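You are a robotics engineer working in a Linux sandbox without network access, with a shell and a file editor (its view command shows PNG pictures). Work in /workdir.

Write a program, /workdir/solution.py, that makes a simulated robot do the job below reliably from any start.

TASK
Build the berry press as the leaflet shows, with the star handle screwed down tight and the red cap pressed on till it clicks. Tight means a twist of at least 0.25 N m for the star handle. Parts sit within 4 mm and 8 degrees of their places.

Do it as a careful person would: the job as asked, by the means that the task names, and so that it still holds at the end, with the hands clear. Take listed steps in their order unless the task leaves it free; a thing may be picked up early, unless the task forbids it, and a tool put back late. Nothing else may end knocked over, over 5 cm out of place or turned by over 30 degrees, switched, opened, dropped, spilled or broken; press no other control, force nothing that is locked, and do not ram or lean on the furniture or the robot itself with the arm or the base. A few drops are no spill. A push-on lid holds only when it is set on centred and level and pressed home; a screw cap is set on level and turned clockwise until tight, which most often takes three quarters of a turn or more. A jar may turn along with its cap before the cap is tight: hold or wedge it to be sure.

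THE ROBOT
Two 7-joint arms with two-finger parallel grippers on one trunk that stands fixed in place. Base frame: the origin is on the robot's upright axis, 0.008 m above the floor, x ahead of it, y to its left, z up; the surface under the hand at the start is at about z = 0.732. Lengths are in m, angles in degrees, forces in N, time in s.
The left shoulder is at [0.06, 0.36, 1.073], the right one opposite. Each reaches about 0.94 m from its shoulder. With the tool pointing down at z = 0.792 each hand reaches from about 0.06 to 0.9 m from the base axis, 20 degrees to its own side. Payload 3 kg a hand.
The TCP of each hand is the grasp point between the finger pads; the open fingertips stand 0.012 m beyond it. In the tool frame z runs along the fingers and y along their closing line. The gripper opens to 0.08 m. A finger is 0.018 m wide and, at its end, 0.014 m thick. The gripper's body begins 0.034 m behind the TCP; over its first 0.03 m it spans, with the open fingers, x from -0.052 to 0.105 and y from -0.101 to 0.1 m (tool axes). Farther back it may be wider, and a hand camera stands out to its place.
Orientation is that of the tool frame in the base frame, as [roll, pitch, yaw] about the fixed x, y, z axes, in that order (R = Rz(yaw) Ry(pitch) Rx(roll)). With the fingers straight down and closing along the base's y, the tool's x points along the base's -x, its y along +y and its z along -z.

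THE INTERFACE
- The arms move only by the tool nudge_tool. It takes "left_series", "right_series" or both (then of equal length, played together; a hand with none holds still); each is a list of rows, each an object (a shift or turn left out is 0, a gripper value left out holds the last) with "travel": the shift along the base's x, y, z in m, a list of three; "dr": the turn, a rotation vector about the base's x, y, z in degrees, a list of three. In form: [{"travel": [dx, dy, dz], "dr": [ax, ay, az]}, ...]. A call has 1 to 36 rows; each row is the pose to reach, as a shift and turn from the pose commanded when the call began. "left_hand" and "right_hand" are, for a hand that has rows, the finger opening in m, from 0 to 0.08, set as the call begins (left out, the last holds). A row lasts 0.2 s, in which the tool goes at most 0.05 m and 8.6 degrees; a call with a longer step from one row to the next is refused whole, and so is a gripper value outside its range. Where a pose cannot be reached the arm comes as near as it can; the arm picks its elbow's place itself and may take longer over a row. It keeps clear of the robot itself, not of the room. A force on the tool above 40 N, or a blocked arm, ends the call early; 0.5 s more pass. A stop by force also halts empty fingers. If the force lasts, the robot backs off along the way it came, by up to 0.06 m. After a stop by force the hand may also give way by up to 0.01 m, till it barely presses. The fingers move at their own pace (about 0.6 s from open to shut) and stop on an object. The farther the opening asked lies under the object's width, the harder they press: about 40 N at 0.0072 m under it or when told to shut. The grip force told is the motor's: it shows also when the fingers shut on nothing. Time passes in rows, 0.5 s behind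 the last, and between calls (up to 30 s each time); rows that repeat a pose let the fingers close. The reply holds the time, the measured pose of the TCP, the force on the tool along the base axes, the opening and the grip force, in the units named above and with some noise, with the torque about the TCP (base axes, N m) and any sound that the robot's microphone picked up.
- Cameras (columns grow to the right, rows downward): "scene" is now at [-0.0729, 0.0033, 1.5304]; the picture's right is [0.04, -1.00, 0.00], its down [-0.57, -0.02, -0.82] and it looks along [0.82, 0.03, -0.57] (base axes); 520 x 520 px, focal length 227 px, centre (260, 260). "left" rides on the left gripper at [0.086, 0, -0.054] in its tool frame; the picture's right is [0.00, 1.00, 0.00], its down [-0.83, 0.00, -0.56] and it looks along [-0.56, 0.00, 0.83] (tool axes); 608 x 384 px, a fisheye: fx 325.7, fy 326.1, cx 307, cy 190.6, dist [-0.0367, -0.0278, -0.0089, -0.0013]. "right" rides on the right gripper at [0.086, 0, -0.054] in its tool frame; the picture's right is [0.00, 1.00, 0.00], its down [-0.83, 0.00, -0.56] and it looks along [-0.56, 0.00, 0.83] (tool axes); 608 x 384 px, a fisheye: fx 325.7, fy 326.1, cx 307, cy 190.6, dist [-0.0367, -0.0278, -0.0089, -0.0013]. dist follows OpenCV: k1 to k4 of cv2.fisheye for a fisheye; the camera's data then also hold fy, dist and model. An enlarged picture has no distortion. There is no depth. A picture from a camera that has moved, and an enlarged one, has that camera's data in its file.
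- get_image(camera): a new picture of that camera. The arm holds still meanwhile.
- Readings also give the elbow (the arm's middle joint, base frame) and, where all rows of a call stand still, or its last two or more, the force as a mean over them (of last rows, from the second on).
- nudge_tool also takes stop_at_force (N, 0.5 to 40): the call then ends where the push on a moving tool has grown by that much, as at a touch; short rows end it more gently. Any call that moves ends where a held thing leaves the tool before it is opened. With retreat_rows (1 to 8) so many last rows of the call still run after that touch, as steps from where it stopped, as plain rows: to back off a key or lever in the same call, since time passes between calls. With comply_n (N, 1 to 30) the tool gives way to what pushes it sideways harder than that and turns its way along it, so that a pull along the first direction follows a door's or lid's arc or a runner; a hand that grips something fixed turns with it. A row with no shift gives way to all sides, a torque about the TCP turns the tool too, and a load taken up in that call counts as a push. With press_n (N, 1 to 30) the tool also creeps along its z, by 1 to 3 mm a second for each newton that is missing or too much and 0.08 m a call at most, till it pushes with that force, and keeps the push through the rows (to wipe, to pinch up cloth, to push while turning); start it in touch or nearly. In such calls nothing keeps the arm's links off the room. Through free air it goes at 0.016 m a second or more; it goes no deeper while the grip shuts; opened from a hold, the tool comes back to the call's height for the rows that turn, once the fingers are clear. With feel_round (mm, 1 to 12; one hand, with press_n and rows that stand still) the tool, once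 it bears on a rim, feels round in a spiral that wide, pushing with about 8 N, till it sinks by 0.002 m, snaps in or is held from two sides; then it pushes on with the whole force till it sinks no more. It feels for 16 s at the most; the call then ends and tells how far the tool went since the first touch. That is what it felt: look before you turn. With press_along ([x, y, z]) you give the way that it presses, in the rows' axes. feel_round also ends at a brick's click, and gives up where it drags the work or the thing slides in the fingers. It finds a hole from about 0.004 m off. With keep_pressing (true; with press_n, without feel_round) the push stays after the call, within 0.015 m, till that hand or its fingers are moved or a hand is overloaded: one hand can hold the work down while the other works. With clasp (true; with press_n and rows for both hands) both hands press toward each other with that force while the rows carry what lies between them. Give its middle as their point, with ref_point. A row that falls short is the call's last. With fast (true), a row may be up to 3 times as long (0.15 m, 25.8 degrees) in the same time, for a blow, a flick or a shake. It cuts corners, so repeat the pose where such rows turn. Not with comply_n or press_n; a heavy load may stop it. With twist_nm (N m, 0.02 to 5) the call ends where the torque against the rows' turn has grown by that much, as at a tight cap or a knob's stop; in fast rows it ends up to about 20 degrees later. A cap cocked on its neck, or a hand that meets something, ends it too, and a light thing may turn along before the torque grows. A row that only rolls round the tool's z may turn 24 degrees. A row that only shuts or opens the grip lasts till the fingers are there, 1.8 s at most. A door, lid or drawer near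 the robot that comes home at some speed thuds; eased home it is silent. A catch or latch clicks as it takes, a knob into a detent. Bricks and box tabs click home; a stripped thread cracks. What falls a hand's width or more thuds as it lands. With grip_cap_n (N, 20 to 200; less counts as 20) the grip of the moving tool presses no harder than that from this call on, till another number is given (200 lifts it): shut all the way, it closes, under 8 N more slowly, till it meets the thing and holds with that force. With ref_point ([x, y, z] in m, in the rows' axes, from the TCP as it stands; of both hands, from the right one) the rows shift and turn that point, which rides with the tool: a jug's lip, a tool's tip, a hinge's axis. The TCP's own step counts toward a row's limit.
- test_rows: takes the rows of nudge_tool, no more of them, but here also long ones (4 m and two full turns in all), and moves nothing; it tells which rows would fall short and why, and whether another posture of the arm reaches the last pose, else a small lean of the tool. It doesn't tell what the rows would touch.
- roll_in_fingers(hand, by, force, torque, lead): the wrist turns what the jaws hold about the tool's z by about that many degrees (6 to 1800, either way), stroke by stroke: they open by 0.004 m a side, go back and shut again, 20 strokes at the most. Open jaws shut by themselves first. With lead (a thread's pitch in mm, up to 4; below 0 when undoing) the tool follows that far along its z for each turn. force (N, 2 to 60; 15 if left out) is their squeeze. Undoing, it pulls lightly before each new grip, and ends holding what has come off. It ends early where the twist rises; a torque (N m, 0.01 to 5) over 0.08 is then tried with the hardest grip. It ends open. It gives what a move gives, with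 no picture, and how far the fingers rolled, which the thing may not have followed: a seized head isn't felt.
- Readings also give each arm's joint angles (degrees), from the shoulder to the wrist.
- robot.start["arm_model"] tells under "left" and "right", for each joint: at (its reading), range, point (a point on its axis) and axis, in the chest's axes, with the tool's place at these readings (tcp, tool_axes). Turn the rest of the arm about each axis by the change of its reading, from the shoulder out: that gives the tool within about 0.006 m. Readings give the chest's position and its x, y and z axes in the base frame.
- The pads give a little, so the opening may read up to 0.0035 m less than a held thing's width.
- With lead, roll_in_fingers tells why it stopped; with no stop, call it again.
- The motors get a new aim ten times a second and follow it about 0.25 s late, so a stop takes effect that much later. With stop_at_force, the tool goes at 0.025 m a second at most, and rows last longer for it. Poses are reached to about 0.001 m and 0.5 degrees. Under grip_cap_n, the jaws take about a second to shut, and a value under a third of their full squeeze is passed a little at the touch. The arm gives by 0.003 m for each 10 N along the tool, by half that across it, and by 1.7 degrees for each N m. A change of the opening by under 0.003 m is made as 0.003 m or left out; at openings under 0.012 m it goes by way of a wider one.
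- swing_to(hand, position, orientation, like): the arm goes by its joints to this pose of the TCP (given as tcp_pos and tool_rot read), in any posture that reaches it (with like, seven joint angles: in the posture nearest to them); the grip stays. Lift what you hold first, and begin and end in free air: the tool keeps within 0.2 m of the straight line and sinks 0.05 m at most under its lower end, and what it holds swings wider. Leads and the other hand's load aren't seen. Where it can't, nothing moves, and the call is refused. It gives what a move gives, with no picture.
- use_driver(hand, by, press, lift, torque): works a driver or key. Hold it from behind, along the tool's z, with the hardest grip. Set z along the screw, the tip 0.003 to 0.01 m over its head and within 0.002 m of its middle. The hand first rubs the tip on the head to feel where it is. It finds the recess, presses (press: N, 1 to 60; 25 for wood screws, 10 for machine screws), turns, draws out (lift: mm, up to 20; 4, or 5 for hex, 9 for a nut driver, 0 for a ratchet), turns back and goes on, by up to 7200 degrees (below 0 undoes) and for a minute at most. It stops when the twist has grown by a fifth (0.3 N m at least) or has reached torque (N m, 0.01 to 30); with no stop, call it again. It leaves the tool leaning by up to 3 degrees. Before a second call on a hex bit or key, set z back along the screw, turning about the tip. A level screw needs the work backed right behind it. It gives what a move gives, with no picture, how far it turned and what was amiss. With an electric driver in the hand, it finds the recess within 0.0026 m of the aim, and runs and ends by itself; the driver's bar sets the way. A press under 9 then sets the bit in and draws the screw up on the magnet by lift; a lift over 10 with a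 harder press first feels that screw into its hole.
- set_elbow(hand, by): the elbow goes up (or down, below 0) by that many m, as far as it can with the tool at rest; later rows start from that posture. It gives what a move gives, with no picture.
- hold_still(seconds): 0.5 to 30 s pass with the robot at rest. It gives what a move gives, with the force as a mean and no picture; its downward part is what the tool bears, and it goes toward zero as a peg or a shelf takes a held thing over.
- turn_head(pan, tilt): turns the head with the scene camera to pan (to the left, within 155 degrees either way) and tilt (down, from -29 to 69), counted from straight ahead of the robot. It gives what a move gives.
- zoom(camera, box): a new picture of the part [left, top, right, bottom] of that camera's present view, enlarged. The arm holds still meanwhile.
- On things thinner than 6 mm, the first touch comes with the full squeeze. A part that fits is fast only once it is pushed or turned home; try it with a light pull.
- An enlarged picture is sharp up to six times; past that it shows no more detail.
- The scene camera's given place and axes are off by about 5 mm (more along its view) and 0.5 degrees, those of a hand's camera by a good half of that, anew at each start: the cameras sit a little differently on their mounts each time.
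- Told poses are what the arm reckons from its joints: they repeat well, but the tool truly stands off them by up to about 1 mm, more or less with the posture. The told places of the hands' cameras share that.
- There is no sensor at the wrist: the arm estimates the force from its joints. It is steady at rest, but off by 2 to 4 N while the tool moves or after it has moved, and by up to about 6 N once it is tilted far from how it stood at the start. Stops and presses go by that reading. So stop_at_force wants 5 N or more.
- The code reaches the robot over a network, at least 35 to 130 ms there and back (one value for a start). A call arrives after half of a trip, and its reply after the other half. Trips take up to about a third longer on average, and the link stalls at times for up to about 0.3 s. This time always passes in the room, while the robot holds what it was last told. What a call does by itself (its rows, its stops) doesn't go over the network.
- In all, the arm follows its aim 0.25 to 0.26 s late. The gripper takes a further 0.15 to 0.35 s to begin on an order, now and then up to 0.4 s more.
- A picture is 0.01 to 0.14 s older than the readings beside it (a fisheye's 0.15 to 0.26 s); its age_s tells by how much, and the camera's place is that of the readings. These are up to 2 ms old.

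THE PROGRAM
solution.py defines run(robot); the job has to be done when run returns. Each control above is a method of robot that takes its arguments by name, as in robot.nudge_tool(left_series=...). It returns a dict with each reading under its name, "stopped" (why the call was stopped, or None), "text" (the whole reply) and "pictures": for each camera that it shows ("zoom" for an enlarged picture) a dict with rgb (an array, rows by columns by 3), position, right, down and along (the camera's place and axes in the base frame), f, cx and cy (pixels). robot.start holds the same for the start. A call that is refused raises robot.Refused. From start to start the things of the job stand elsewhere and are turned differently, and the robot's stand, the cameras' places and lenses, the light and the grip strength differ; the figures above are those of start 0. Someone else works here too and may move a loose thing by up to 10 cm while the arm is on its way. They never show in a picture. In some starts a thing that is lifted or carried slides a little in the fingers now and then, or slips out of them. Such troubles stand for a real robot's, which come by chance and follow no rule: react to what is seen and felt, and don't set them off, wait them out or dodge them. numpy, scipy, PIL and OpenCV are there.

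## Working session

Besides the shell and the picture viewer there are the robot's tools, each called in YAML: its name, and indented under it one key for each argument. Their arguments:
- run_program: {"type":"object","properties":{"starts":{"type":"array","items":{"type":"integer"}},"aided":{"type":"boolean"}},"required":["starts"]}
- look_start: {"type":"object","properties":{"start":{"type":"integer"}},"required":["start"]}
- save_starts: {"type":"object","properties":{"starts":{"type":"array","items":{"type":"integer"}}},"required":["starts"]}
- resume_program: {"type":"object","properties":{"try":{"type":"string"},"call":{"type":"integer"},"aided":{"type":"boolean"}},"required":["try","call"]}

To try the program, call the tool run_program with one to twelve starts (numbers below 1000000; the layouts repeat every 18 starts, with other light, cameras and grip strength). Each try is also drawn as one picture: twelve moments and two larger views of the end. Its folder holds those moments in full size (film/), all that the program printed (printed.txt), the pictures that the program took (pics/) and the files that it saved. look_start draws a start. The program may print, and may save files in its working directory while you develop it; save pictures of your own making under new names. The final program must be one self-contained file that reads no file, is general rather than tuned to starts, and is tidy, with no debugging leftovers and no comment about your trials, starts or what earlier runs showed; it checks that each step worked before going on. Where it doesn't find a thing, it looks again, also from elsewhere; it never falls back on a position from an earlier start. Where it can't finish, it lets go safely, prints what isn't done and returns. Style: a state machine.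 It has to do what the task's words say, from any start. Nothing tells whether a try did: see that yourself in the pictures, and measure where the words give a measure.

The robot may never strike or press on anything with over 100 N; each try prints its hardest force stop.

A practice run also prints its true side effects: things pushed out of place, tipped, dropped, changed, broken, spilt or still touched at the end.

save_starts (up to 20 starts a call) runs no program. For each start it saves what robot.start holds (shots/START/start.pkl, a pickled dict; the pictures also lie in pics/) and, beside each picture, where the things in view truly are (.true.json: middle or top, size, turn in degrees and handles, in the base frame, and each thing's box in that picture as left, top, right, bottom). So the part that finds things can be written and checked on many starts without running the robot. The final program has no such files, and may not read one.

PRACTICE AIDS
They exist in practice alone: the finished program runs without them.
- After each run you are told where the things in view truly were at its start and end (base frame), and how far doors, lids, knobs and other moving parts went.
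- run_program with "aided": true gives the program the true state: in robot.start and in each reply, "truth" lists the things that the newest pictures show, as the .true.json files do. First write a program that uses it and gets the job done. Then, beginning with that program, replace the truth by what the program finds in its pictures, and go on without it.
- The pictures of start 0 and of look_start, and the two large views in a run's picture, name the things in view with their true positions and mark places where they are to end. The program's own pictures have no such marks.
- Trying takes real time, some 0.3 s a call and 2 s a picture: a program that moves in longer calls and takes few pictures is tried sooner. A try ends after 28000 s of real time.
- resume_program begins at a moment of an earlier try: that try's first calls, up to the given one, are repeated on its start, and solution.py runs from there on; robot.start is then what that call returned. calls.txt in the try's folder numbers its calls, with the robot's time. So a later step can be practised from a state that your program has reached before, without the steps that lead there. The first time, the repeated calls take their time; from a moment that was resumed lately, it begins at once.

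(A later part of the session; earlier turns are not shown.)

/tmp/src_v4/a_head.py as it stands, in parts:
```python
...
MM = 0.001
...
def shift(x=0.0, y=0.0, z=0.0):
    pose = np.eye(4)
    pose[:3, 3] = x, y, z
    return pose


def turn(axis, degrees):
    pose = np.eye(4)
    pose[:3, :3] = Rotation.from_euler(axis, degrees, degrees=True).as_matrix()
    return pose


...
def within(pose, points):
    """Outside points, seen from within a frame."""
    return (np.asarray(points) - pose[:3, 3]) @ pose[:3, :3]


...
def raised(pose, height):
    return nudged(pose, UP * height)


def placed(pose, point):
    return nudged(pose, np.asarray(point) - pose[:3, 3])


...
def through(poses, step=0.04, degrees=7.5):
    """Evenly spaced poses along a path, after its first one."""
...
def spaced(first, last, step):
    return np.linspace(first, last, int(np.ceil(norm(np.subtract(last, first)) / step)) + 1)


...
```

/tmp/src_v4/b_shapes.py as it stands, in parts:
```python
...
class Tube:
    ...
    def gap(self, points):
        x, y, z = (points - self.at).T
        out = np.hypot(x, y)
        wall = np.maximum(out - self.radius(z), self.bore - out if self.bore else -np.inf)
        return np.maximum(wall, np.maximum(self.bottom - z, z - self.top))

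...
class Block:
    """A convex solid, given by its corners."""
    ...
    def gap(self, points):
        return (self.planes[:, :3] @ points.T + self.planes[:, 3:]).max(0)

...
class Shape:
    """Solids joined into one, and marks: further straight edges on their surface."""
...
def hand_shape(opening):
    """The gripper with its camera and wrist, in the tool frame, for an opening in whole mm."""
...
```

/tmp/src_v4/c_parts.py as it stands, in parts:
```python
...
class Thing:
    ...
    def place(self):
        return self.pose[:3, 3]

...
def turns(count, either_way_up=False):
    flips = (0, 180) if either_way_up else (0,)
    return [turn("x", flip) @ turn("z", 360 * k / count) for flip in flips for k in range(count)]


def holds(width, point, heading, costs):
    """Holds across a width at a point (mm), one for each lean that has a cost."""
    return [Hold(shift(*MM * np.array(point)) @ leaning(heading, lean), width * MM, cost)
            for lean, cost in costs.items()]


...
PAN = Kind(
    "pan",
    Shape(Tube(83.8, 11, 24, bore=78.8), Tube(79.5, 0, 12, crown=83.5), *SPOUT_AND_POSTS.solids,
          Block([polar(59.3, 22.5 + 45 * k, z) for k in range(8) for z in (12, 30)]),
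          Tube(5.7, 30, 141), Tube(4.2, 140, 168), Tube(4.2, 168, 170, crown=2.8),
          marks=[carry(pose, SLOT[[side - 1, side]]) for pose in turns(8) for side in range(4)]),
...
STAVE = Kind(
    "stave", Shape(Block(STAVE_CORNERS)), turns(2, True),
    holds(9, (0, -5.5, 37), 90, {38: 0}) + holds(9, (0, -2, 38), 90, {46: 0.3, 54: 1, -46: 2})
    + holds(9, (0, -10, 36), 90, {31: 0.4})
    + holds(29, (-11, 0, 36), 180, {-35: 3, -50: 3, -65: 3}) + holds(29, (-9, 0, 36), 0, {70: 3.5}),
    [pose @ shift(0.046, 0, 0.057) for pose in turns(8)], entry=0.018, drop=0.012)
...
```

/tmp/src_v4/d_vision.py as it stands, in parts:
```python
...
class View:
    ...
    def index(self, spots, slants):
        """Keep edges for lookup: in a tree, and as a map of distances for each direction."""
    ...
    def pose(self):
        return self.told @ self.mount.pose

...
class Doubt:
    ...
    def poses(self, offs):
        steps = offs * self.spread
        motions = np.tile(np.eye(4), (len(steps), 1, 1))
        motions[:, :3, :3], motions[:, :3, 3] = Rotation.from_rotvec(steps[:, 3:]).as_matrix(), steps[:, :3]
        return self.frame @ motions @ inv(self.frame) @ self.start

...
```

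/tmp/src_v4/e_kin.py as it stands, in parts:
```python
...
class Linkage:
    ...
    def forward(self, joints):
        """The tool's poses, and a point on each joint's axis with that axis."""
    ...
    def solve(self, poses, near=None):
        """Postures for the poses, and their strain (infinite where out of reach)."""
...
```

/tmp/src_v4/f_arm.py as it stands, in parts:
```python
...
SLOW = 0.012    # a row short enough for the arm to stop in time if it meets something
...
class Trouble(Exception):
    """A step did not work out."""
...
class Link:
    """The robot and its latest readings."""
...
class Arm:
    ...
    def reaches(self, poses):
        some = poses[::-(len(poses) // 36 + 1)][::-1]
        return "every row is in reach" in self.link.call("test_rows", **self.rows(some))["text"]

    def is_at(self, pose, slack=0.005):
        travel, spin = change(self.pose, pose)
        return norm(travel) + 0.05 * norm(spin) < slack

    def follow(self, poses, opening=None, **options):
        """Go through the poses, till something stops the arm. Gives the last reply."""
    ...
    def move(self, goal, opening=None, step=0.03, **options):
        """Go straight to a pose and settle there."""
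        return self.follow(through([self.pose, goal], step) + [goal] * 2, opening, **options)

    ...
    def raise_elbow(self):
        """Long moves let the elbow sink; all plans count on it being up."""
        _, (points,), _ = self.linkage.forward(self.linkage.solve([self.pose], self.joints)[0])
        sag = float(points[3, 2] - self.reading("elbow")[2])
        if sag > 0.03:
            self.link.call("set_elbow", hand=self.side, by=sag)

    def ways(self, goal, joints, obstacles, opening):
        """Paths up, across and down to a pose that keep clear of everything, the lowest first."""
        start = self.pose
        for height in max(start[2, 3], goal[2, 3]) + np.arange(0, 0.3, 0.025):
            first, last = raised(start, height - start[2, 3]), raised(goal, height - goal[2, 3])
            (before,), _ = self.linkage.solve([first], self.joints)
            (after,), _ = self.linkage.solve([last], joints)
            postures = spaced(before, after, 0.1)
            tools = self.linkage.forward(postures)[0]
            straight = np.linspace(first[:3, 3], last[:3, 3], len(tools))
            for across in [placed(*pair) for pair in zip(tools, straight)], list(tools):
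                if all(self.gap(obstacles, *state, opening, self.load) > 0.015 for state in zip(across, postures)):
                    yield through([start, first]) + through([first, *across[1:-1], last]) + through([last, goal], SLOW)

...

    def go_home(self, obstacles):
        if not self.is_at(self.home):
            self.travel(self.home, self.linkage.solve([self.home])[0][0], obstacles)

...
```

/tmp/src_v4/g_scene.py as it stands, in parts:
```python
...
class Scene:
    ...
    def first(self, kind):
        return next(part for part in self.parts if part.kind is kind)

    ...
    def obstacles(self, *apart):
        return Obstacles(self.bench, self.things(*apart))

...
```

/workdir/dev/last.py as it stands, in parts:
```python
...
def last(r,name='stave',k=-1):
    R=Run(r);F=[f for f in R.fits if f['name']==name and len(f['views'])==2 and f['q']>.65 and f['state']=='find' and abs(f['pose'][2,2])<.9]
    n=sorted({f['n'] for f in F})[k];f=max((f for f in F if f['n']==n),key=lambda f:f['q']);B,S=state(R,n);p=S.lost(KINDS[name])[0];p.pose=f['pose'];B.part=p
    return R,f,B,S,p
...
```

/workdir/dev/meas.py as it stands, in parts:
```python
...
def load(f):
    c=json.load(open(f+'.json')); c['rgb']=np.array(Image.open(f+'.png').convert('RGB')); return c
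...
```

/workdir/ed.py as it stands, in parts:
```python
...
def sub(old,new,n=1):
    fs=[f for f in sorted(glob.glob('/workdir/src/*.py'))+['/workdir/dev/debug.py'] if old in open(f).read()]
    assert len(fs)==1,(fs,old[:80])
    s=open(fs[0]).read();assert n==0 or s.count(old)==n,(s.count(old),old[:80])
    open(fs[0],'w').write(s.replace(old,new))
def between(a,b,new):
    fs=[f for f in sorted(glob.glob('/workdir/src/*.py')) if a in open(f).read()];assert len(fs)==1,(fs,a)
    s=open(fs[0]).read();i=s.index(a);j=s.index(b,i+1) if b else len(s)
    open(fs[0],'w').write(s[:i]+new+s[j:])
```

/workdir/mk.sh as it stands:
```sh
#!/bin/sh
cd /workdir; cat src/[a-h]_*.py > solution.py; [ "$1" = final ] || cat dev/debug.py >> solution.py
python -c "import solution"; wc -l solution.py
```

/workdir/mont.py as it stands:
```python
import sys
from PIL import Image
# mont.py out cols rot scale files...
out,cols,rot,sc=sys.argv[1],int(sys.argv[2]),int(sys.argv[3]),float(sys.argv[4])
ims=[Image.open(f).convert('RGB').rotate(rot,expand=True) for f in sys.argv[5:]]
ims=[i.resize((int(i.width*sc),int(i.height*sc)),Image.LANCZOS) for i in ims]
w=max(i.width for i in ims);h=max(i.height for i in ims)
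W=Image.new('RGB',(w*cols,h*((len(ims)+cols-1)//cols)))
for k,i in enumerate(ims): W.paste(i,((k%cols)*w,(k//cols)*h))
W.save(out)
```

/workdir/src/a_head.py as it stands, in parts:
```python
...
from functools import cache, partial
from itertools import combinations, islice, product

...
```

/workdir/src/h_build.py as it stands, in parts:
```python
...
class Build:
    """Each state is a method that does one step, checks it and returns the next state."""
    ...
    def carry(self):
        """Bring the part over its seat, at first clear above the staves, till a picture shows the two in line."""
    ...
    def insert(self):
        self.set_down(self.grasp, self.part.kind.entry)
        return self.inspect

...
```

View /workdir/runs/073_start606/film/05_313s.png

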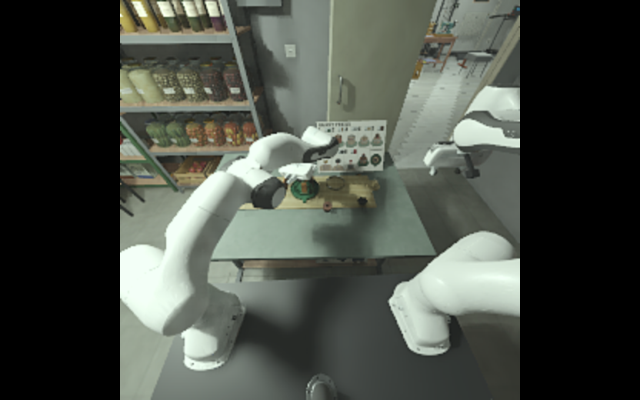

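```bash
cd /workdir && grep -h -B8 -A3 swing_to runs/070_start553/printed.txt runs/068_start511/printed.txt runs/068_start531/printed.txt runs/070_start554/printed.txt runs/068_start522/printed.txt | grep -v ' fit ' | sed -E 's/row ([0-9]+)(, [0-9]+)+/row \1../' | cut -c1-220
```

```text
460.8 # 274 APPROACH hoop r [  45    9  -17  122   13   15 -193] w 0.08 cpu 62 
    478.1 # 280 test_rows ['right hand would fall short: row 26 (row 26: joint 2, 5 at its end (1 is at the shoulder); short by 0.01 m and 217.0 degrees; another posture of the a'] None None None
    478.1 # 281 test_rows ['right hand would fall short: row 26 (row 26: joint 2, 5 at its end (1 is at the shoulder); short by 0.011 m and 205.0 degrees; another posture of the '] None None None
    478.1 # 282 test_rows ['right hand would fall short: row 26 (row 26: joint 2, 5 at its end (1 is at the shoulder); short by 0.01 m and 197.0 degrees; another posture of the a'] None None None
    478.1 # 283 test_rows ['right hand would fall short: row 26 (row 26: joint 2, 5 at its end (1 is at the shoulder); short by 0.009 m and 197.0 degrees; another posture of the '] None None None
    478.1 # 284 test_rows ['right hand would fall short: row 26.. (row 26: joint 2, 7 at its end (1 is at the shoulder); short by 0.002 m and 85.0 degrees; anot'] None None None
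    478.1 # 285 test_rows ['right hand would fall short: row 26.. (row 26: joint 2, 7 at its end (1 is at the shoulder); short by 0.003 m and 85.0 degrees; anot'] None None None
    485.2 # 287 swing_to [] [0.784, -0.3725, 1.1013] [1.6, -2.2, 0.2] 0.08
    487.1 # 288 swing_to [] [0.8009, -0.3969, 1.1012] [3.0, -1.5, 0.5] 0.08
    489.3 # 289 swing_to [] [0.8123, -0.3955, 1.1013] [2.5, -1.4, 0.1] 0.08
    491.6 # 290 swing_to [] [0.8123, -0.3686, 1.1005] [3.7, -1.2, 0.8] 0.08
    494.1 # 291 swing_to [] [0.8029, -0.3228, 1.1011] [1.8, -2.3, 0.9] 0.08
    496.5 # 292 swing_to [] [0.79, -0.2785, 1.101] [1.7, -1.4, 0.0] 0.08
502.3 # 294 PICK hoop r [ -27   58   30  102  -38  -12 -188] w 0.0325 cpu 64 cost 1.90 lift 2 hold 0
511.1 # 298 CARRY hoop r [ -24   58   26  101  -39  -14 -186] w 0.004 cpu 64 
--
618.2 # 351 COUNT_STAVES pressing plate r [   7   59   21   54    8   74 -103] w 0.08 cpu 79 
    618.2 # 352 test_rows ['right hand would fall short: row 4.. (row 4: the arm is stretched; short by 0.008 m and 0.0 degrees; another posture of the arm r'] None None None
    618.2 # 353 test_rows ['right hand would fall short: row 4 (row 4: the arm is stretched; short by 0.008 m and 0.0 degrees; another posture of the arm reaches the last pose)'] None None None
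    618.2 # 354 test_rows ['right hand would fall short: row 5.. (row 5: the arm is stretched; short by 0.034 m and 0.0 degrees; another posture of '] None None None
    618.2 # 355 test_rows ['right hand would fall short: row 5 (row 5: the arm is stretched; short by 0.034 m and 0.0 degrees; another posture of the arm reaches the last pose)'] None None None
    618.2 # 356 test_rows ['right hand would fall short: row 4.. (row 4: the arm is stretched; short by 0.019 m and 0.0 degrees; another posture '] None None None
    618.2 # 357 test_rows ['right hand would fall short: row 4.. (row 4: the arm is stretched; short by 0.019 m and 0.0 degrees; another posture of the arm reaches the last p'] None None None
    627.8 # 358 nudge_tool ['right hand out of reach, approached as far as the arm can: row 6 (row 6: the arm is stretched; short by 0.018 m and 0.0 degrees)'] [0.7636, -0.0432, 1.0556] [-1.2, -1.7, -1.1] 0.08
    629.3 # 359 swing_to [] [0.6569, -0.0296, 0.9853] [0.8, -0.6, -1.9] 0.08
    630.7 # 360 swing_to [] [0.6737, 0.009, 1.1007] [2.4, -1.0, -0.5] 0.08
count: [86, 89, 79, 83, 83, 92, 93, 87] eye [ -3.8   1.  413.9] doubt 0
632.5 # 362 APPROACH pressing plate r [ 40  44  -1  56 -30  95 -64] w 0.08 cpu 82 
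--
      misfit [ 5.3 13.   9.6] hoop d5@284 z88 t10 | -0 -5 -4 -4 -3 -3 0 0
499.6 # 316 SETTLE hoop r [ 31  25 -26 115  62  70  42] w 0.0796 cpu 65 
    512.5 # 321 test_rows ['left hand would fall short: row 17.. (row 17: the arm would meet the other arm; short by 0.01 m and '] None None None
    512.5 # 322 test_rows ['left hand would fall short: row 18.. (row 18: the arm would meet the other arm; short by 0.01 m and '] None None None
    512.5 # 323 test_rows ['left hand would fall short: row 19.. (row 19: the arm would meet the other arm; short by 0.011 m and'] None None None
    512.5 # 324 test_rows ['left hand would fall short: row 20.. (row 20: the arm would meet the other arm; short by 0.011 m and'] None None None
    512.5 # 325 test_rows ['left hand would fall short: row 22.. (row 22: the arm would meet the other arm; short by 0.01 m and '] None None None
    512.5 # 326 test_rows ['left hand would fall short: row 12.. (row 12: the arm would meet the other arm; short by 0.022 m and 0.0 degrees; another postur'] None None None
    515.5 # 328 swing_to [] [0.6778, -0.1398, 0.8704] [1.6, -0.5, 2.3] 0.0556
    516.8 # 329 swing_to [] [0.6779, -0.1392, 0.8704] [1.6, 1.7, 2.6] 0.0556
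    518.9 # 330 swing_to [] [0.6777, -0.1398, 0.8704] [1.1, 1.7, 1.1] 0.0556
--
1021.1 # 484 APPROACH red cap r [ 21  54  17  53 -14  74 -45] w 0.0801 cpu 103 
    1021.1 # 485 test_rows ['right hand would fall short: row 3.. (row 3: the arm is stretched; short by 0.01 m and 0.0 degrees; another posture of the arm reaches the last pose)'] None None None
    1021.1 # 486 test_rows ['right hand would fall short: row 3 (row 3: the arm is stretched; short by 0.01 m and 0.0 degrees; another posture of the arm reaches the last pose)'] None None None
    1021.1 # 487 test_rows ['right hand would fall short: row 4.. (row 4: the arm is stretched; short by 0.034 m and 0.0 degrees; another posture of the arm reaches the las'] None None None
    1021.1 # 488 test_rows ['right hand would fall short: row 4 (row 4: the arm is stretched; short by 0.034 m and 0.0 degrees; another posture of the arm reaches the last pose)'] None None None
    1021.1 # 489 test_rows ['right hand would fall short: row 3.. (row 3: the arm is stretched; short by 0.02 m and 0.0 degrees; another posture of the arm reaches the l'] None None None
    1021.1 # 490 test_rows ['right hand would fall short: row 3.. (row 3: the arm is stretched; short by 0.02 m and 0.0 degrees; another posture of the arm reaches the last po'] None None None
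    1026.0 # 491 nudge_tool ['right hand out of reach, approached as far as the arm can: row 4 (row 4: the arm is stretched; short by 0.011 m and 0.0 degrees)'] [0.7352, 0.0291, 1.0643] [-1.4, 0.1, 1.9] 0.0801
    1028.8 # 492 swing_to [] [0.7426, -0.174, 1.1037] [-0.4, -0.7, -0.2] 0.0801
    1030.7 # 493 swing_to [] [0.6234, -0.3839, 1.1035] [-1.2, -1.3, 0.4] 0.0801
    1032.4 # 494 swing_to [] [0.42, -0.4999, 1.1031] [-0.7, -2.7, 0.0] 0.0801
--
498.8 # 297 SETTLE hoop l [ 75  27 -37 117 -45  44 -63] w 0.08 cpu 69 
    509.5 # 301 set_elbow [] [0.6957, 0.0646, 0.8916] [0.1, -1.2, 0.5] 0.056
    509.5 # 302 test_rows ['right hand would fall short: row 16.. (row 16: the arm would meet the other arm; short by 0.01 m and 0.0 degrees'] None None None
    509.5 # 303 test_rows ['right hand would fall short: row 16.. (row 16: the arm would meet the other arm; short by 0.012 m and 0.0 de'] None None None
    509.5 # 304 test_rows ['right hand would fall short: row 18.. (row 18: the arm would meet the other arm; short by 0.013 m and 0.0 de'] None None None
    509.5 # 305 test_rows ['right hand would fall short: row 18.. (row 18: the arm would meet the other arm; short by 0.013 m and 0.0 de'] None None None
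    509.5 # 306 test_rows ['right hand would fall short: row 21.. (row 21: the arm would meet the other arm; short by 0.012 m and 0.0 de'] None None None
    509.5 # 307 test_rows ['right hand would fall short: row 21.. (row 21: the arm would meet the other arm; short by 0.012 m and 0.0 de'] None None None
    513.5 # 309 swing_to [] [0.6956, 0.0645, 0.8916] [-0.7, -3.1, 0.8] 0.056
    514.9 # 310 swing_to [] [0.696, 0.0652, 0.8918] [-0.7, -3.1, 1.2] 0.056
      misfit [2.6 1.7 2.4] hoop d3@183 z77 t2 | -1 -3 -2 -3 -3 -0 0 -0
--
615.4 # 369 COUNT_STAVES pressing plate r [  7  58  26  56   3  73 -98] w 0.0798 cpu 79 
    615.4 # 370 test_rows ['right hand would fall short: row 4.. (row 4: the arm is stretched; short by 0.008 m and 0.0 degrees; another posture of the arm reaches the '] None None None
    615.4 # 371 test_rows ['right hand would fall short: row 4 (row 4: the arm is stretched; short by 0.008 m and 0.0 degrees; another posture of the arm reaches the last pose)'] None None None
    615.4 # 372 test_rows ['right hand would fall short: row 5.. (row 5: the arm is stretched; short by 0.032 m and 0.0 degrees; another posture of the arm reaches '] None None None
    615.4 # 373 test_rows ['right hand would fall short: row 5 (row 5: the arm is stretched; short by 0.032 m and 0.0 degrees; another posture of the arm reaches the last pose)'] None None None
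    615.4 # 374 test_rows ['right hand would fall short: row 5.. (row 5: the arm is stretched; short by 0.022 m and 0.0 degrees; another posture of the arm reac'] None None None
    615.4 # 375 test_rows ['right hand would fall short: row 5.. (row 5: the arm is stretched; short by 0.022 m and 0.0 degrees; another posture of the arm reaches the last p'] None None None
    623.8 # 376 nudge_tool ['right hand out of reach, approached as far as the arm can: row 6 (row 6: the arm is stretched; short by 0.01 m and 0.0 degrees)'] [0.7445, -0.0079, 1.078] [0.5, 0.9, -0.1] 0.0798
    625.3 # 377 swing_to [] [0.6832, 0.0248, 1.0665] [0.5, -0.3, -0.4] 0.0798
    626.8 # 378 swing_to [] [0.6651, 0.0069, 1.1143] [0.1, 0.4, -1.8] 0.0798
```

```bash
cd /workdir && cat > solution.py <<'EOF'
def run(robot):
    s=robot.start
    for k in ('left_tcp_pos','left_tool_rot','left_joint angles','left_contact_force','left_torque','left_width','left_elbow'): print(k,s.get(k))
    print(s['text'][:400])
    print(s.get('arm_model',{}).get('left',{}).get('range'))
    robot.get_image(camera='scene');robot.get_image(camera='left');robot.get_image(camera='right')
    robot.zoom(camera='scene',box=[120,110,340,330])
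EOF
```

```text
(no output)
```

resume_program:
  try: "073_start606"
  call: 188
  aided: true

```text
start 606: the program ran to its end; ended at 313 s after 4 calls; force stops 1, the hardest at 115 N; side effects: bp stave0 is still touched; picture: runs/074_start606/film.png
truly, at the start (base frame, m): berry press pan middle [0.646, 0.051, 0.837], turned -92.0 degrees; oak stave middle [0.708, 0.195, 0.797], turned -92.0 degrees; oak stave middle [0.71, 0.246, 0.797], turned -92.0 degrees; oak stave middle [0.711, 0.298, 0.797], turned -92.0 degrees; oak stave middle [0.713, 0.35, 0.797], turned -92.0 degrees; oak stave middle [0.608, 0.198, 0.797], turned -92.0 degrees; oak stave middle [0.61, 0.25, 0.797], turned -92.0 degrees; oak stave middle [0.611, 0.302, 0.797], turned -92.0 degrees; oak stave middle [0.613, 0.354, 0.797], turned -92.0 degrees; basket hoop middle [0.703, -0.13, 0.761], turned -92.0 degrees; pressing plate middle [0.672, -0.356, 0.77], turned 67.0 degrees; spacer block middle [0.51, -0.068, 0.771], turned 97.0 degrees; thrust washer middle [0.775, -0.285, 0.755], turned 178.0 degrees; star handle middle [0.546, -0.261, 0.764], turned 133.0 degrees; spindle cap middle [0.662, 0.255, 0.762], turned -72.0 degrees; berry press leaflet middle [0.915, -0.242, 0.876], turned -90.0 degrees
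truly, at the end (base frame, m): berry press pan middle [0.647, 0.051, 0.837], turned -92.0 degrees; oak stave middle [0.507, 0.134, 0.925], turned 49.0 degrees; oak stave middle [0.71, 0.246, 0.797], turned -92.0 degrees; oak stave middle [0.711, 0.298, 0.797], turned -92.0 degrees; oak stave middle [0.713, 0.35, 0.797], turned -92.0 degrees; oak stave middle [0.613, 0.052, 0.809], turned 178.0 degrees; oak stave middle [0.704, 0.049, 0.809], turned -2.0 degrees; oak stave middle [0.69, 0.018, 0.809], turned 133.0 degrees; oak stave middle [0.657, 0.005, 0.809], turned 88.0 degrees; basket hoop middle [0.703, -0.13, 0.761], turned -92.0 degrees; pressing plate middle [0.672, -0.356, 0.77], turned 67.0 degrees; spacer block middle [0.51, -0.068, 0.771], turned 97.0 degrees; thrust washer middle [0.775, -0.285, 0.755], turned 178.0 degrees; star handle middle [0.546, -0.261, 0.764], turned 133.0 degrees; spindle cap middle [0.662, 0.255, 0.762], turned -72.0 degrees; press parts board middle [0.653, 0.051, 0.754], turned -92.0 degrees
left_tcp_pos [0.5368, 0.1176, 0.9422]
left_tool_rot [-120.9, -64.8, 82.8]
left_joint angles [32.5, 68.0, -5.0, 40.6, -7.4, 148.2, -33.9]
left_contact_force [-1.5, -0.6, 4.4]
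left_torque [-0.14, -0.08, -0.59]
left_width 0.0089
left_elbow [0.337, 0.192, 1.1149]
time_s: 312.7
left_tcp_pos: [0.5368, 0.1176, 0.9422]
left_tool_rot: [-120.9, -64.8, 82.8]
left_contact_force: [-1.5, -0.6, 4.4]
left_torque: [-0.14, -0.08, -0.59]
left_width: 0.0089
left_grip_force: 34.3
left_joint angles: [32.5, 68.0, -5.0, 40.6, -7.4, 148.2, -33.9]
left_elbow: [0.337, 0.192, 1.1149]
right_tcp_pos: [0.4204, -0.4997, 1.07]
right_tool_rot: [-179.9, 0.0, 179.7]
right_contact_force: 
[[-164.0, 164.0], [-99.0, 99.0], [-164.0, 164.0], [6.0, 174.0], [-164.0, 164.0], [-33.0, 179.0], [-209.0, 119.0]]
```

resume_program:
  try: "073_start606"
  call: 187
  aided: true

```text
start 606: the program ran to its end; ended at 311 s after 4 calls; force stops 0; side effects: bp stave0 is still touched; picture: runs/075_start606/film.png
truly, at the start (base frame, m): berry press pan middle [0.646, 0.051, 0.837], turned -92.0 degrees; oak stave middle [0.708, 0.195, 0.797], turned -92.0 degrees; oak stave middle [0.71, 0.246, 0.797], turned -92.0 degrees; oak stave middle [0.711, 0.298, 0.797], turned -92.0 degrees; oak stave middle [0.713, 0.35, 0.797], turned -92.0 degrees; oak stave middle [0.608, 0.198, 0.797], turned -92.0 degrees; oak stave middle [0.61, 0.25, 0.797], turned -92.0 degrees; oak stave middle [0.611, 0.302, 0.797], turned -92.0 degrees; oak stave middle [0.613, 0.354, 0.797], turned -92.0 degrees; basket hoop middle [0.703, -0.13, 0.761], turned -92.0 degrees; pressing plate middle [0.672, -0.356, 0.77], turned 67.0 degrees; spacer block middle [0.51, -0.068, 0.771], turned 97.0 degrees; thrust washer middle [0.775, -0.285, 0.755], turned 178.0 degrees; star handle middle [0.546, -0.261, 0.764], turned 133.0 degrees; spindle cap middle [0.662, 0.255, 0.762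], turned -72.0 degrees; berry press leaflet middle [0.915, -0.242, 0.876], turned -90.0 degrees
truly, at the end (base frame, m): berry press pan middle [0.646, 0.051, 0.837], turned -92.0 degrees; oak stave middle [0.677, 0.067, 1.054], turned 14.0 degrees; oak stave middle [0.71, 0.246, 0.797], turned -92.0 degrees; oak stave middle [0.711, 0.298, 0.797], turned -92.0 degrees; oak stave middle [0.713, 0.35, 0.797], turned -92.0 degrees; oak stave middle [0.613, 0.052, 0.809], turned 178.0 degrees; oak stave middle [0.704, 0.049, 0.809], turned -2.0 degrees; oak stave middle [0.69, 0.018, 0.809], turned 133.0 degrees; oak stave middle [0.657, 0.005, 0.809], turned 88.0 degrees; basket hoop middle [0.703, -0.13, 0.761], turned -92.0 degrees; pressing plate middle [0.672, -0.356, 0.77], turned 67.0 degrees; spacer block middle [0.51, -0.068, 0.771], turned 97.0 degrees; thrust washer middle [0.775, -0.285, 0.755], turned 178.0 degrees; star handle middle [0.546, -0.261, 0.764], turned 133.0 degrees; spindle cap middle [0.662, 0.255, 0.762], turned -72.0 degrees; press parts board middle [0.653, 0.051, 0.754], turned -92.0 degrees
left_tcp_pos [0.6842, 0.0692, 1.0909]
left_tool_rot [-168.7, -14.7, 101.7]
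left_joint angles [28.4, 45.7, -4.2, 44.8, -1.8, 107.4, -52.1]
left_contact_force [-1.1, 0.1, 0.7]
left_torque [0.07, -0.16, -0.24]
left_width 0.0089
left_elbow [0.312, 0.23, 1.2349]
time_s: 310.6
left_tcp_pos: [0.6842, 0.0692, 1.0909]
left_tool_rot: [-168.7, -14.7, 101.7]
left_contact_force: [-1.1, 0.1, 0.7]
left_torque: [0.07, -0.16, -0.24]
left_width: 0.0089
left_grip_force: 34.3
left_joint angles: [28.4, 45.7, -4.2, 44.8, -1.8, 107.4, -52.1]
left_elbow: [0.312, 0.23, 1.2349]
right_tcp_pos: [0.4201, -0.4998, 1.0701]
right_tool_rot: [-179.9, 0.0, 179.7]
right_contact_force: 
[[-164.0, 164.0], [-99.0, 99.0], [-164.0, 164.0], [6.0, 174.0], [-164.0, 164.0], [-33.0, 179.0], [-209.0, 119.0]]
```

resume_program:
  try: "073_start606"
  call: 177
  aided: true

```text
start 606: the program ran to its end; ended at 301 s after 4 calls; force stops 0; side effects: bp stave0 is still touched; picture: runs/076_start606/film.png
truly, at the start (base frame, m): berry press pan middle [0.646, 0.051, 0.837], turned -92.0 degrees; oak stave middle [0.708, 0.195, 0.797], turned -92.0 degrees; oak stave middle [0.71, 0.246, 0.797], turned -92.0 degrees; oak stave middle [0.711, 0.298, 0.797], turned -92.0 degrees; oak stave middle [0.713, 0.35, 0.797], turned -92.0 degrees; oak stave middle [0.608, 0.198, 0.797], turned -92.0 degrees; oak stave middle [0.61, 0.25, 0.797], turned -92.0 degrees; oak stave middle [0.611, 0.302, 0.797], turned -92.0 degrees; oak stave middle [0.613, 0.354, 0.797], turned -92.0 degrees; basket hoop middle [0.703, -0.13, 0.761], turned -92.0 degrees; pressing plate middle [0.672, -0.356, 0.77], turned 67.0 degrees; spacer block middle [0.51, -0.068, 0.771], turned 97.0 degrees; thrust washer middle [0.775, -0.285, 0.755], turned 178.0 degrees; star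 handle middle [0.546, -0.261, 0.764], turned 133.0 degrees; spindle cap middle [0.662, 0.255, 0.762], turned -72.0 degrees; berry press leaflet middle [0.915, -0.242, 0.876], turned -90.0 degrees
truly, at the end (base frame, m): berry press pan middle [0.646, 0.051, 0.837], turned -92.0 degrees; oak stave middle [0.708, 0.194, 0.832], turned -91.0 degrees; oak stave middle [0.71, 0.246, 0.797], turned -92.0 degrees; oak stave middle [0.711, 0.298, 0.797], turned -92.0 degrees; oak stave middle [0.713, 0.35, 0.797], turned -92.0 degrees; oak stave middle [0.613, 0.052, 0.809], turned 178.0 degrees; oak stave middle [0.704, 0.049, 0.809], turned -2.0 degrees; oak stave middle [0.69, 0.018, 0.809], turned 133.0 degrees; oak stave middle [0.657, 0.005, 0.809], turned 88.0 degrees; basket hoop middle [0.703, -0.13, 0.761], turned -92.0 degrees; pressing plate middle [0.672, -0.356, 0.77], turned 67.0 degrees; spacer block middle [0.51, -0.068, 0.771], turned 97.0 degrees; thrust washer middle [0.775, -0.285, 0.755], turned 178.0 degrees; star handle middle [0.546, -0.261, 0.764], turned 133.0 degrees; spindle cap middle [0.662, 0.255, 0.762], turned -72.0 degrees; press parts board middle [0.653, 0.051, 0.754], turned -92.0 degrees
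left_tcp_pos [0.6986, 0.1944, 0.8681]
left_tool_rot [-179.8, -30.9, -1.4]
left_joint angles [1.4, 30.9, 8.3, 115.3, -67.2, 8.1, -109.1]
left_contact_force [0.5, -1.0, -0.5]
left_torque [0.15, -0.25, 0.06]
left_width 0.0089
left_elbow [0.2921, 0.3421, 1.3021]
taken
[[-164.0, 164.0], [-99.0, 99.0], [-164.0, 164.0], [6.0, 174.0], [-164.0, 164.0], [-33.0, 179.0], [-209.0, 119.0]]
```

```bash
cd /workdir && ls runs/074_start606/pics | tail -12; python mont.py a.png 2 0 1 $(ls runs/074_start606/pics/*zoom.png | tail -1) $(ls runs/074_start606/pics/*left.png | tail -1) $(ls runs/074_start606/pics/*right.png | tail -1); ./mk.sh
```

```text
223_scene.json
223_scene.png
224_left.json
224_left.png
225_right.json
225_right.png
226_zoom.json
226_zoom.png
1941 solution.py
```

View /workdir/a.png

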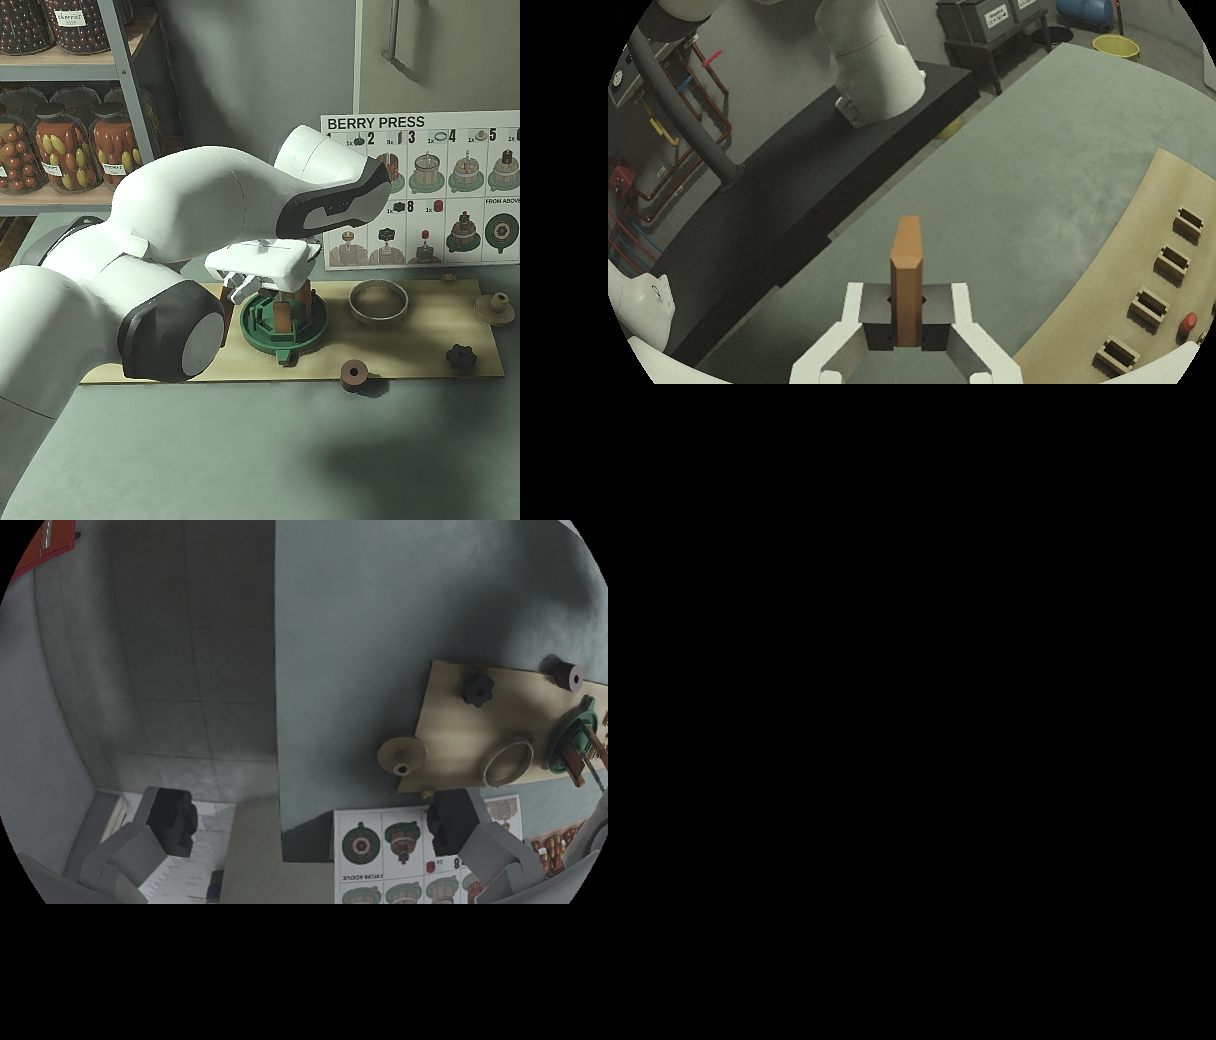

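```bash
cd /workdir && grep -n "def hand_shape" -B2 -A22 solution.py && cat > /tmp/c606.py <<'EOF'
import pickle,numpy as np,sys
sys.path.insert(0,'/workdir')
from solution import *
class R: start=pickle.load(open('/workdir/shots/12/start.pkl','rb'))
B=Build(R);A=B.arms[0];L=A.linkage
pan=Thing(PAN.shape,shift(.646,.051,.837)@turn('z',-92)@shift(0,.012,-.085))
q=np.radians([32.5, 68.0, -5.0, 40.6, -7.4, 148.2, -33.9])
T=shift(0.5368, 0.1176, 0.9422)@turn('xyz',[-120.9, -64.8, 82.8])
print('model tcp',L.forward(q[None])[0][0][:3,3]*1000)
print('spindle top in tool',within(T,carry(pan.pose,[0,0,.17]))*1000,'hand gap',Thing(hand_shape(9),T).gap(pan.skin).min()*1000)
q0=np.radians([1.4, 30.9, 8.3, 115.3, -67.2, 8.1, -109.1])
for seat in STAVE.seats:
  for t in turns(2):
    tool=pan.pose@seat@t@STAVE.holds[4].tool
    (j,),(s,)=L.solve([tool])
    if np.isfinite(s):
        P,S=L.solve([raised(tool,.103),raised(tool,1.112-tool[2,3])],j)
        print((tool[:3,3]*1000).round(),np.degrees(j).round(),round(s,1),'clear',S[0].round(1),'high',S[1].round(1),np.degrees(P[1]).round(),L.forward(P)[0][1][:3,3]*1000)
EOF
python /tmp/c606.py
```

```text
223-
224-@cache
225:def hand_shape(opening):
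226-    """The gripper with its camera and wrist, in the tool frame, for an opening in whole mm."""
227-    fingers = []
228-    for side in (1, -1):
229-        def across(*offsets):
230-            return side * (opening / 2 + np.array(offsets))
231-        fingers += [box((-9, 9), across(0, 14), (-7, 12)),
232-                    Block([lattice((-9, 9), across(5, 15), [-7]), lattice((-11, 11), across(9, 26), (-20, -34))])]
233-    return Shape(*fingers,
234-                 box((-20, 20), (-103, 103), (-100, -34)),
235-                 box((-52, 0), (-18, 18), (-80, -40)),
236-                 box((74, 110), (-20, 20), (-87, -53)),
237-                 Block([lattice([26], (-8, 8), (-100, -88)), lattice([80], (-8, 8), (-80, -68))]),
238-                 Tube(34, -100, -45, crown=20), Tube(46, -135, -100), Tube(60, -290, -135))
239-
240-
241-# ------------------------------------------------------------------ the parts
242-# The pan's origin is the middle of its underside, that of every other part its centre.
243-
244-@dataclass(eq=False)
245-class Thing:
246-    shape: Shape
247-    pose: np.ndarray = None
model tcp [536.5 117.6 942.1]
spindle top in tool [ -40.1   33.6 -129.8] hand gap 1.619683063456695
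[646.   5. 845.] [  51.   38.  -22.  112.  -31.    7. -116.] 0.3 clear 0.2 high 0.1 [  34.   11.   -0.  108.  -26.   37. -131.] [ 646.4    5.  1112. ]
[682.  10. 845.] [ 37.  44.  -3.  91. -40.  46. -73.] 0.2 clear 0.2 high 0.2 [ 37.  26.  -0.  81. -33.  70. -90.] [ 682.    10.1 1112. ]
[697.  24. 845.] [20. 56.  1. 66. 27. 75. 53.] 0.6 clear 0.6 high inf [ 18.  49.   4.  44.  26. 104.  66.] [ 687.4   25.8 1084.3]
[704.  39. 845.] [ 34.  58.  -1.  61. -25.  79. -50.] 0.7 clear 0.8 high inf [ 37.  53.  -6.  44. -23. 109. -61.] [ 680.6   61.4 1041. ]
[704.  59. 845.] [17. 42.  4. 94. 42. 42. 77.] 0.3 clear 0.3 high 0.5 [18. 23.  0. 85. 33. 66. 94.] [ 704.3   59.  1112. ]
[685.  89. 845.] [ 22.  35.   5. 110.  58.  10. 103.] 1.0 clear inf high inf [ 22.   9.  -0. 110.  23.  34. 139.] [ 684.8   89.2 1112. ]
[670.  96. 845.] [20. 57.  0. 61.  9. 91. 16.] 0.7 clear 0.9 high inf [ 18.  56.   6.  44.   8. 131.  23.] [ 602.9  111.9 1005.1]
[650.  97. 845.] [  54.   36.  -28.  124.    9.   -3. -156.] 0.5 clear 0.3 high 0.1 [  26.    3.   -1.  118.  -23.   32. -140.] [ 649.6   96.9 1112. ]
[634.  91. 845.] [17. 40.  2. 94. 29. 65. 45.] 0.2 clear 0.1 high 0.2 [17. 24.  0. 80. 26. 92. 57.] [ 633.9   91.  1112. ]
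[619.  77. 845.] [ 36.  31.  -6. 113. -48.  38. -66.] 0.2 clear 0.2 high 0.1 [ 34.   9.  -0. 106. -34.  63. -88.] [ 619.3   77.4 1112. ]
[612.  62. 845.] [ 18.  30.   7. 115.  50.  33.  70.] 0.3 clear 0.3 high 0.4 [ 21.   7.   0. 108.  35.  59.  93.] [ 612.4   62.2 1112. ]
[612.  42. 845.] [ 38.  42.  -1.  90. -26.  69. -41.] 0.2 clear 0.1 high 0.3 [ 38.  27.  -0.  75. -25.  97. -53.] [ 611.7   42.2 1112. ]
[618.  27. 845.] [   7.   35.   21.  123.  -12.   -5. -193.] 1.1 clear inf high inf [  29.    4.    1.  118.   18.   29. -210.] [ 617.5   26.5 1112. ]
[631.  12. 845.] [ 34.  60.  -0.  56.  -7.  94. -12.] 1.0 clear 1.2 high inf [ 36.  65.  -8.  44.  -5. 147. -24.] [525.1 101.4 951.8]
```

```bash
cd /workdir && cat > /tmp/c2.py <<'EOF'
import pickle,numpy as np,sys
sys.path.insert(0,'/workdir')
from solution import *
class R: start=pickle.load(open('/workdir/shots/12/start.pkl','rb'))
B=Build(R);L=B.arms[1].linkage;L.low[3]=np.radians(30)
for q,p in (([7,59,21,54,8,74,-103],[0.7636, -0.0432, 1.0556]),([21,54,17,53,-14,74,-45],[0.7352, 0.0291, 1.0643]),([7,58,26,56,3,73,-98],[0.7445, -0.0079, 1.078])):
    q=np.radians(q);T=L.forward(q[None])[0][0]
    P,S=L.solve([placed(T,p)],q);print(T[:3,3]*1000,np.degrees(P[0]),S)
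EOF
python /tmp/c2.py; grep -h -o 'row [0-9]*: the arm is stretched; short by [0-9.]* m' runs/0[4-7]*/printed.txt | wc -l; grep -h 'out of reach, approached' runs/0[3-7]*/printed.txt | sed -E 's/row ([0-9]+)(, [0-9]+)+/row \1../' | cut -c1-200 | tail -12
```

```text
[765.6 -48.2 915.8] [  16.3   60.1    3.4   30.    22.7   96.  -100.3] [inf]
[739.5  30.9 964.7] [ 29.8  53.8   0.2  36.9   0.1  88.6 -50. ] [1.3]
[748.9 -15.4 926.1] [ 18.9  59.5   5.4  30.   20.2  97.6 -96.5] [inf]
92
    5342.8 # 2232 nudge_tool ['right hand out of reach, approached as far as the arm can: row 1 (row 1: joint 1, 5, 6 at its end (1 is at the shoulder); short by 0.027 m and 1.0 deg', 'hardest press o
    5344.3 # 2239 nudge_tool ['right hand out of reach, approached as far as the arm can: row 1 (row 1: joint 5, 6 at its end (1 is at the shoulder); short by 0.022 m and 1.0 degree', 'hardest press o
    120.0 # 71 nudge_tool ['left hand out of reach, approached as far as the arm can: row 10 (row 10: joint 2, 7 at its end (1 is at the shoulder); short by 0.011 m and 4.0 degre'] [0.5861, 0.261, 1.0
    126.3 # 82 set_elbow ['left hand out of reach, approached as far as the arm can: row 1'] [0.5858, 0.2609, 1.0701] [0.7, -1.0, 0.6] 0.0799
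    720.8 # 368 nudge_tool ['left hand out of reach, approached as far as the arm can: row 1 (row 1: joint 5, 6 at its end (1 is at the shoulder); short by 0.011 m and 1.0 degrees'] [0.7404, 0.2707, 1
    722.8 # 375 nudge_tool ['left hand out of reach, approached as far as the arm can: row 1 (row 1: joint 5, 6 at its end (1 is at the shoulder); short by 0.014 m and 1.0 degrees'] [0.7389, 0.2708, 1
    1374.5 # 612 nudge_tool ['left hand out of reach, approached as far as the arm can: row 2 (row 2: the arm is stretched; short by 0.003 m and 0.0 degrees)'] [0.9457, 0.2979, 0.7624] [0.5, 1.6, -1.4
    1284.0 # 495 nudge_tool ['left hand out of reach, approached as far as the arm can: row 8 (row 8: the arm is stretched; short by 0.02 m and 0.0 degrees)'] [0.7666, 0.2921, 1.0286] [0.1, 0.2, -2.1]
left hand out of reach, approached as far as the arm can: row 2 (row 2: the arm would meet the other arm; short by 0.021 m and 0.0 degrees)
    623.8 # 376 nudge_tool ['right hand out of reach, approached as far as the arm can: row 6 (row 6: the arm is stretched; short by 0.01 m and 0.0 degrees)'] [0.7445, -0.0079, 1.078] [0.5, 0.9, -0.1]
    1026.0 # 491 nudge_tool ['right hand out of reach, approached as far as the arm can: row 4 (row 4: the arm is stretched; short by 0.011 m and 0.0 degrees)'] [0.7352, 0.0291, 1.0643] [-1.4, 0.1, 1.
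    627.8 # 358 nudge_tool ['right hand out of reach, approached as far as the arm can: row 6 (row 6: the arm is stretched; short by 0.018 m and 0.0 degrees)'] [0.7636, -0.0432, 1.0556] [-1.2, -1.7, -
```

```bash
cd /workdir && cp solution.py /tmp/old_sol.py && cat > /tmp/e.py <<'EOF'
from ed import *
sub('from itertools import combinations, islice, product','from itertools import combinations, compress, islice, product')
s=open('src/f_arm.py').read()
a=s.index('    def ways(self');b=s.index('    def go_home(self')
s=s[:a]+'''    def above(self, tool, joints, height):
        """The pose at a height above a given one, or as high as the arm's length allows, and its posture."""
        tools = np.array([raised(tool, lift) for lift in spaced(max(height - tool[2, 3], 0), 0, 0.02)])
        postures, _ = self.linkage.solve(tools, joints)
        misses = norm((self.linkage.forward(postures)[0] - tools)[:, :3, 3], axis=1)
        return next(compress(zip(tools, postures), misses < MM), (tool, joints))

    def has_room(self, obstacles, tools, postures, opening):
        return all(self.gap(obstacles, *state, opening, self.load) > 0.015 for state in zip(tools, postures))

    def ways(self, goal, joints, obstacles, opening):
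        """Paths up, across and down to a pose that keep clear of everything, the lowest first."""
        start = self.pose
        for height in max(start[2, 3], goal[2, 3]) + np.arange(0, 0.3, 0.025):
            (first, before), (last, after) = self.above(start, self.joints, height), self.above(goal, joints, height)
            postures = spaced(before, after, 0.1)
            tools = self.linkage.forward(postures)[0]
            straight = np.linspace(first[:3, 3], last[:3, 3], len(tools))
            for across in [placed(*pair) for pair in zip(tools, straight)], list(tools):
                if self.has_room(obstacles, across, postures, opening):
                    yield through([start, first]) + through([first, *across[1:-1], last]) + through([last, goal], SLOW)

    def travel(self, goal, joints, obstacles, opening=None):
        """Go to a pose, in a posture like the given one, over whatever is in between."""
        self.raise_elbow()
        widest = max(self.opening, opening or 0)
        for way in islice(self.ways(goal, joints, obstacles, widest), 6):
            if self.reaches(way):
                stopped = self.follow(way + [goal] * 2, opening)["stopped"]
                break
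        else:
            stopped = self.swing(goal, joints, obstacles) or self.move(goal, opening, SLOW)["stopped"]
        if stopped or not self.is_at(goal):
            raise Trouble(f"the {self.side} hand did not arrive: {stopped or 'it fell short'}")

    def swing(self, goal, joints, obstacles):
        """Change the posture by stages, high above the work, and end above a pose. Tells what stopped the arm."""
        height = max(obstacles.bench.place[2] + 0.36, goal[2, 3])
        low = spaced(self.joints, joints, 0.7)
        tools, stages = zip(*(self.above(*state, height) for state in zip(self.linkage.forward(low)[0], low)))
        postures = np.vstack([stages[0], *(spaced(*pair, 0.1) for pair in zip(stages, stages[1:]))])
        if not self.has_room(obstacles, self.linkage.forward(postures)[0], postures, self.opening):
            return "there is no room to swing the arm"
        stopped = self.move(raised(self.pose, tools[0][2, 3] - self.pose[2, 3]))["stopped"]
        for tool, stage in zip(tools[1:], stages[1:]):
            stopped = stopped or self.link.call(
                "swing_to", hand=self.side, position=tool[:3, 3].tolist(), like=np.degrees(stage).tolist(),
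                orientation=Rotation.from_matrix(tool[:3, :3]).as_euler("xyz", degrees=True).tolist())["stopped"]
        return stopped

'''+s[b:]
open('src/f_arm.py','w').write(s)
EOF
PYTHONPATH=. python /tmp/e.py && ./mk.sh && cat > dev/waytest.py <<'EOF'
"""Replay the travels between logged views offline: ways in old and new code, and room for swings."""
import sys,pickle,glob,numpy as np,time,importlib.util
sys.path.insert(0,'/workdir')
def load(p,n):
    sp=importlib.util.spec_from_file_location(n,p);m=importlib.util.module_from_spec(sp);sys.modules[n]=m;sp.loader.exec_module(m);return m
N=load('/workdir/solution.py','new');O=load('/tmp/old_sol.py','old')
from scipy.spatial.transform import Rotation
class R: start=pickle.load(open('/workdir/shots/12/start.pkl','rb'))
from collections import Counter
C=Counter();tt=[0,0]
for run in sys.argv[1:]:
    log=[e for e in pickle.load(open(run+'/log.pkl','rb')) if e['cam']!='scene' and e['state']!='calibrate']
    for a,b in zip(log,log[1:]):
        if a['cam']!=b['cam'] or (a['load'] is None)!=(b['load'] is None) or np.linalg.norm((a['tool']-b['tool'])[:2,3])<.03: continue
        res=[]
        for k,M in enumerate((O,N)):
            B=M.Build(R);S=B.scene;A=B.arms[a['cam']=='right']
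            S.pan.pose=a['pan'];S.bench.pose=S.rack.pose=a['bench'];S.bench.shape=M.Shape(M.BOARD,M.TABLE,M.Block(a['leaflet']))
            for p,q in zip(S.parts,a['parts']): p.pose=q
            if a['load'] is not None: A.load=M.Thing(S.parts[a['part']].shape,a['load'])
            (qa,qb),st=A.linkage.solve(np.array([a['tool'],b['tool']]))
            if not np.isfinite(st).all(): break
            B.link.readings.update({A.side+'_tcp_pos':a['tool'][:3,3],A.side+'_tool_rot':Rotation.from_matrix(a['tool'][:3,:3]).as_euler('xyz',degrees=True),A.side+'_joint angles':np.degrees(qa),A.side+'_width':a['opening']})
            ob=S.obstacles();t=time.process_time()
            w=next(A.ways(b['tool'],qb,ob,max(a['opening'],b['opening'])),None);tt[k]+=time.process_time()-t
            res.append(w and round(max(p[2,3] for p in w),3))
            if k:
                zs=[]
                def call(c,**kw):
                    if c=='swing_to': zs.append(kw['position'][2])
                    return {'stopped':None}
                B.link.call=call
                sw=A.swing(b['tool'],qb,ob)
                C['n']+=1;C['same']+=res[0]==res[1];C['noway']+=res[1] is None;C['noswing']+=bool(sw)
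                if res[0]!=res[1] or sw: print(run[-8:],a['n'],b['state'],res,sw,np.degrees(qa).round(),np.degrees(qb).round())
print(C,tt)
EOF
python dev/waytest.py runs/070_start553 runs/071_start559 runs/071_start561 runs/068_start521 runs/070_start551 runs/071_start564 runs/068_start522
```

```text
1949 solution.py
Counter({'n': 533, 'same': np.int64(533), 'noway': 0, 'noswing': 0}) [25.06510150800004, 26.41637044499996]
```

```bash
cd /workdir && ./mk.sh && cat >> solution.py <<'EOF'
_reaches=Arm.reaches
Arm.reaches=lambda s,poses: norm(poses[-1][:2,3]-s.pose[:2,3])<.12 and _reaches(s,poses)
_c2=Link.call
def _c3(s,c,**a):
    r=_c2(s,c,**a)
    if c=='swing_to':
        d=np.array(r[a['hand']+'_joint angles'])-a['like']
        if abs(d).max()>12: print('SWINGDIFF',np.round(a['like']),d.round())
    return r
Link.call=_c3
EOF
```

```text
1949 solution.py
```

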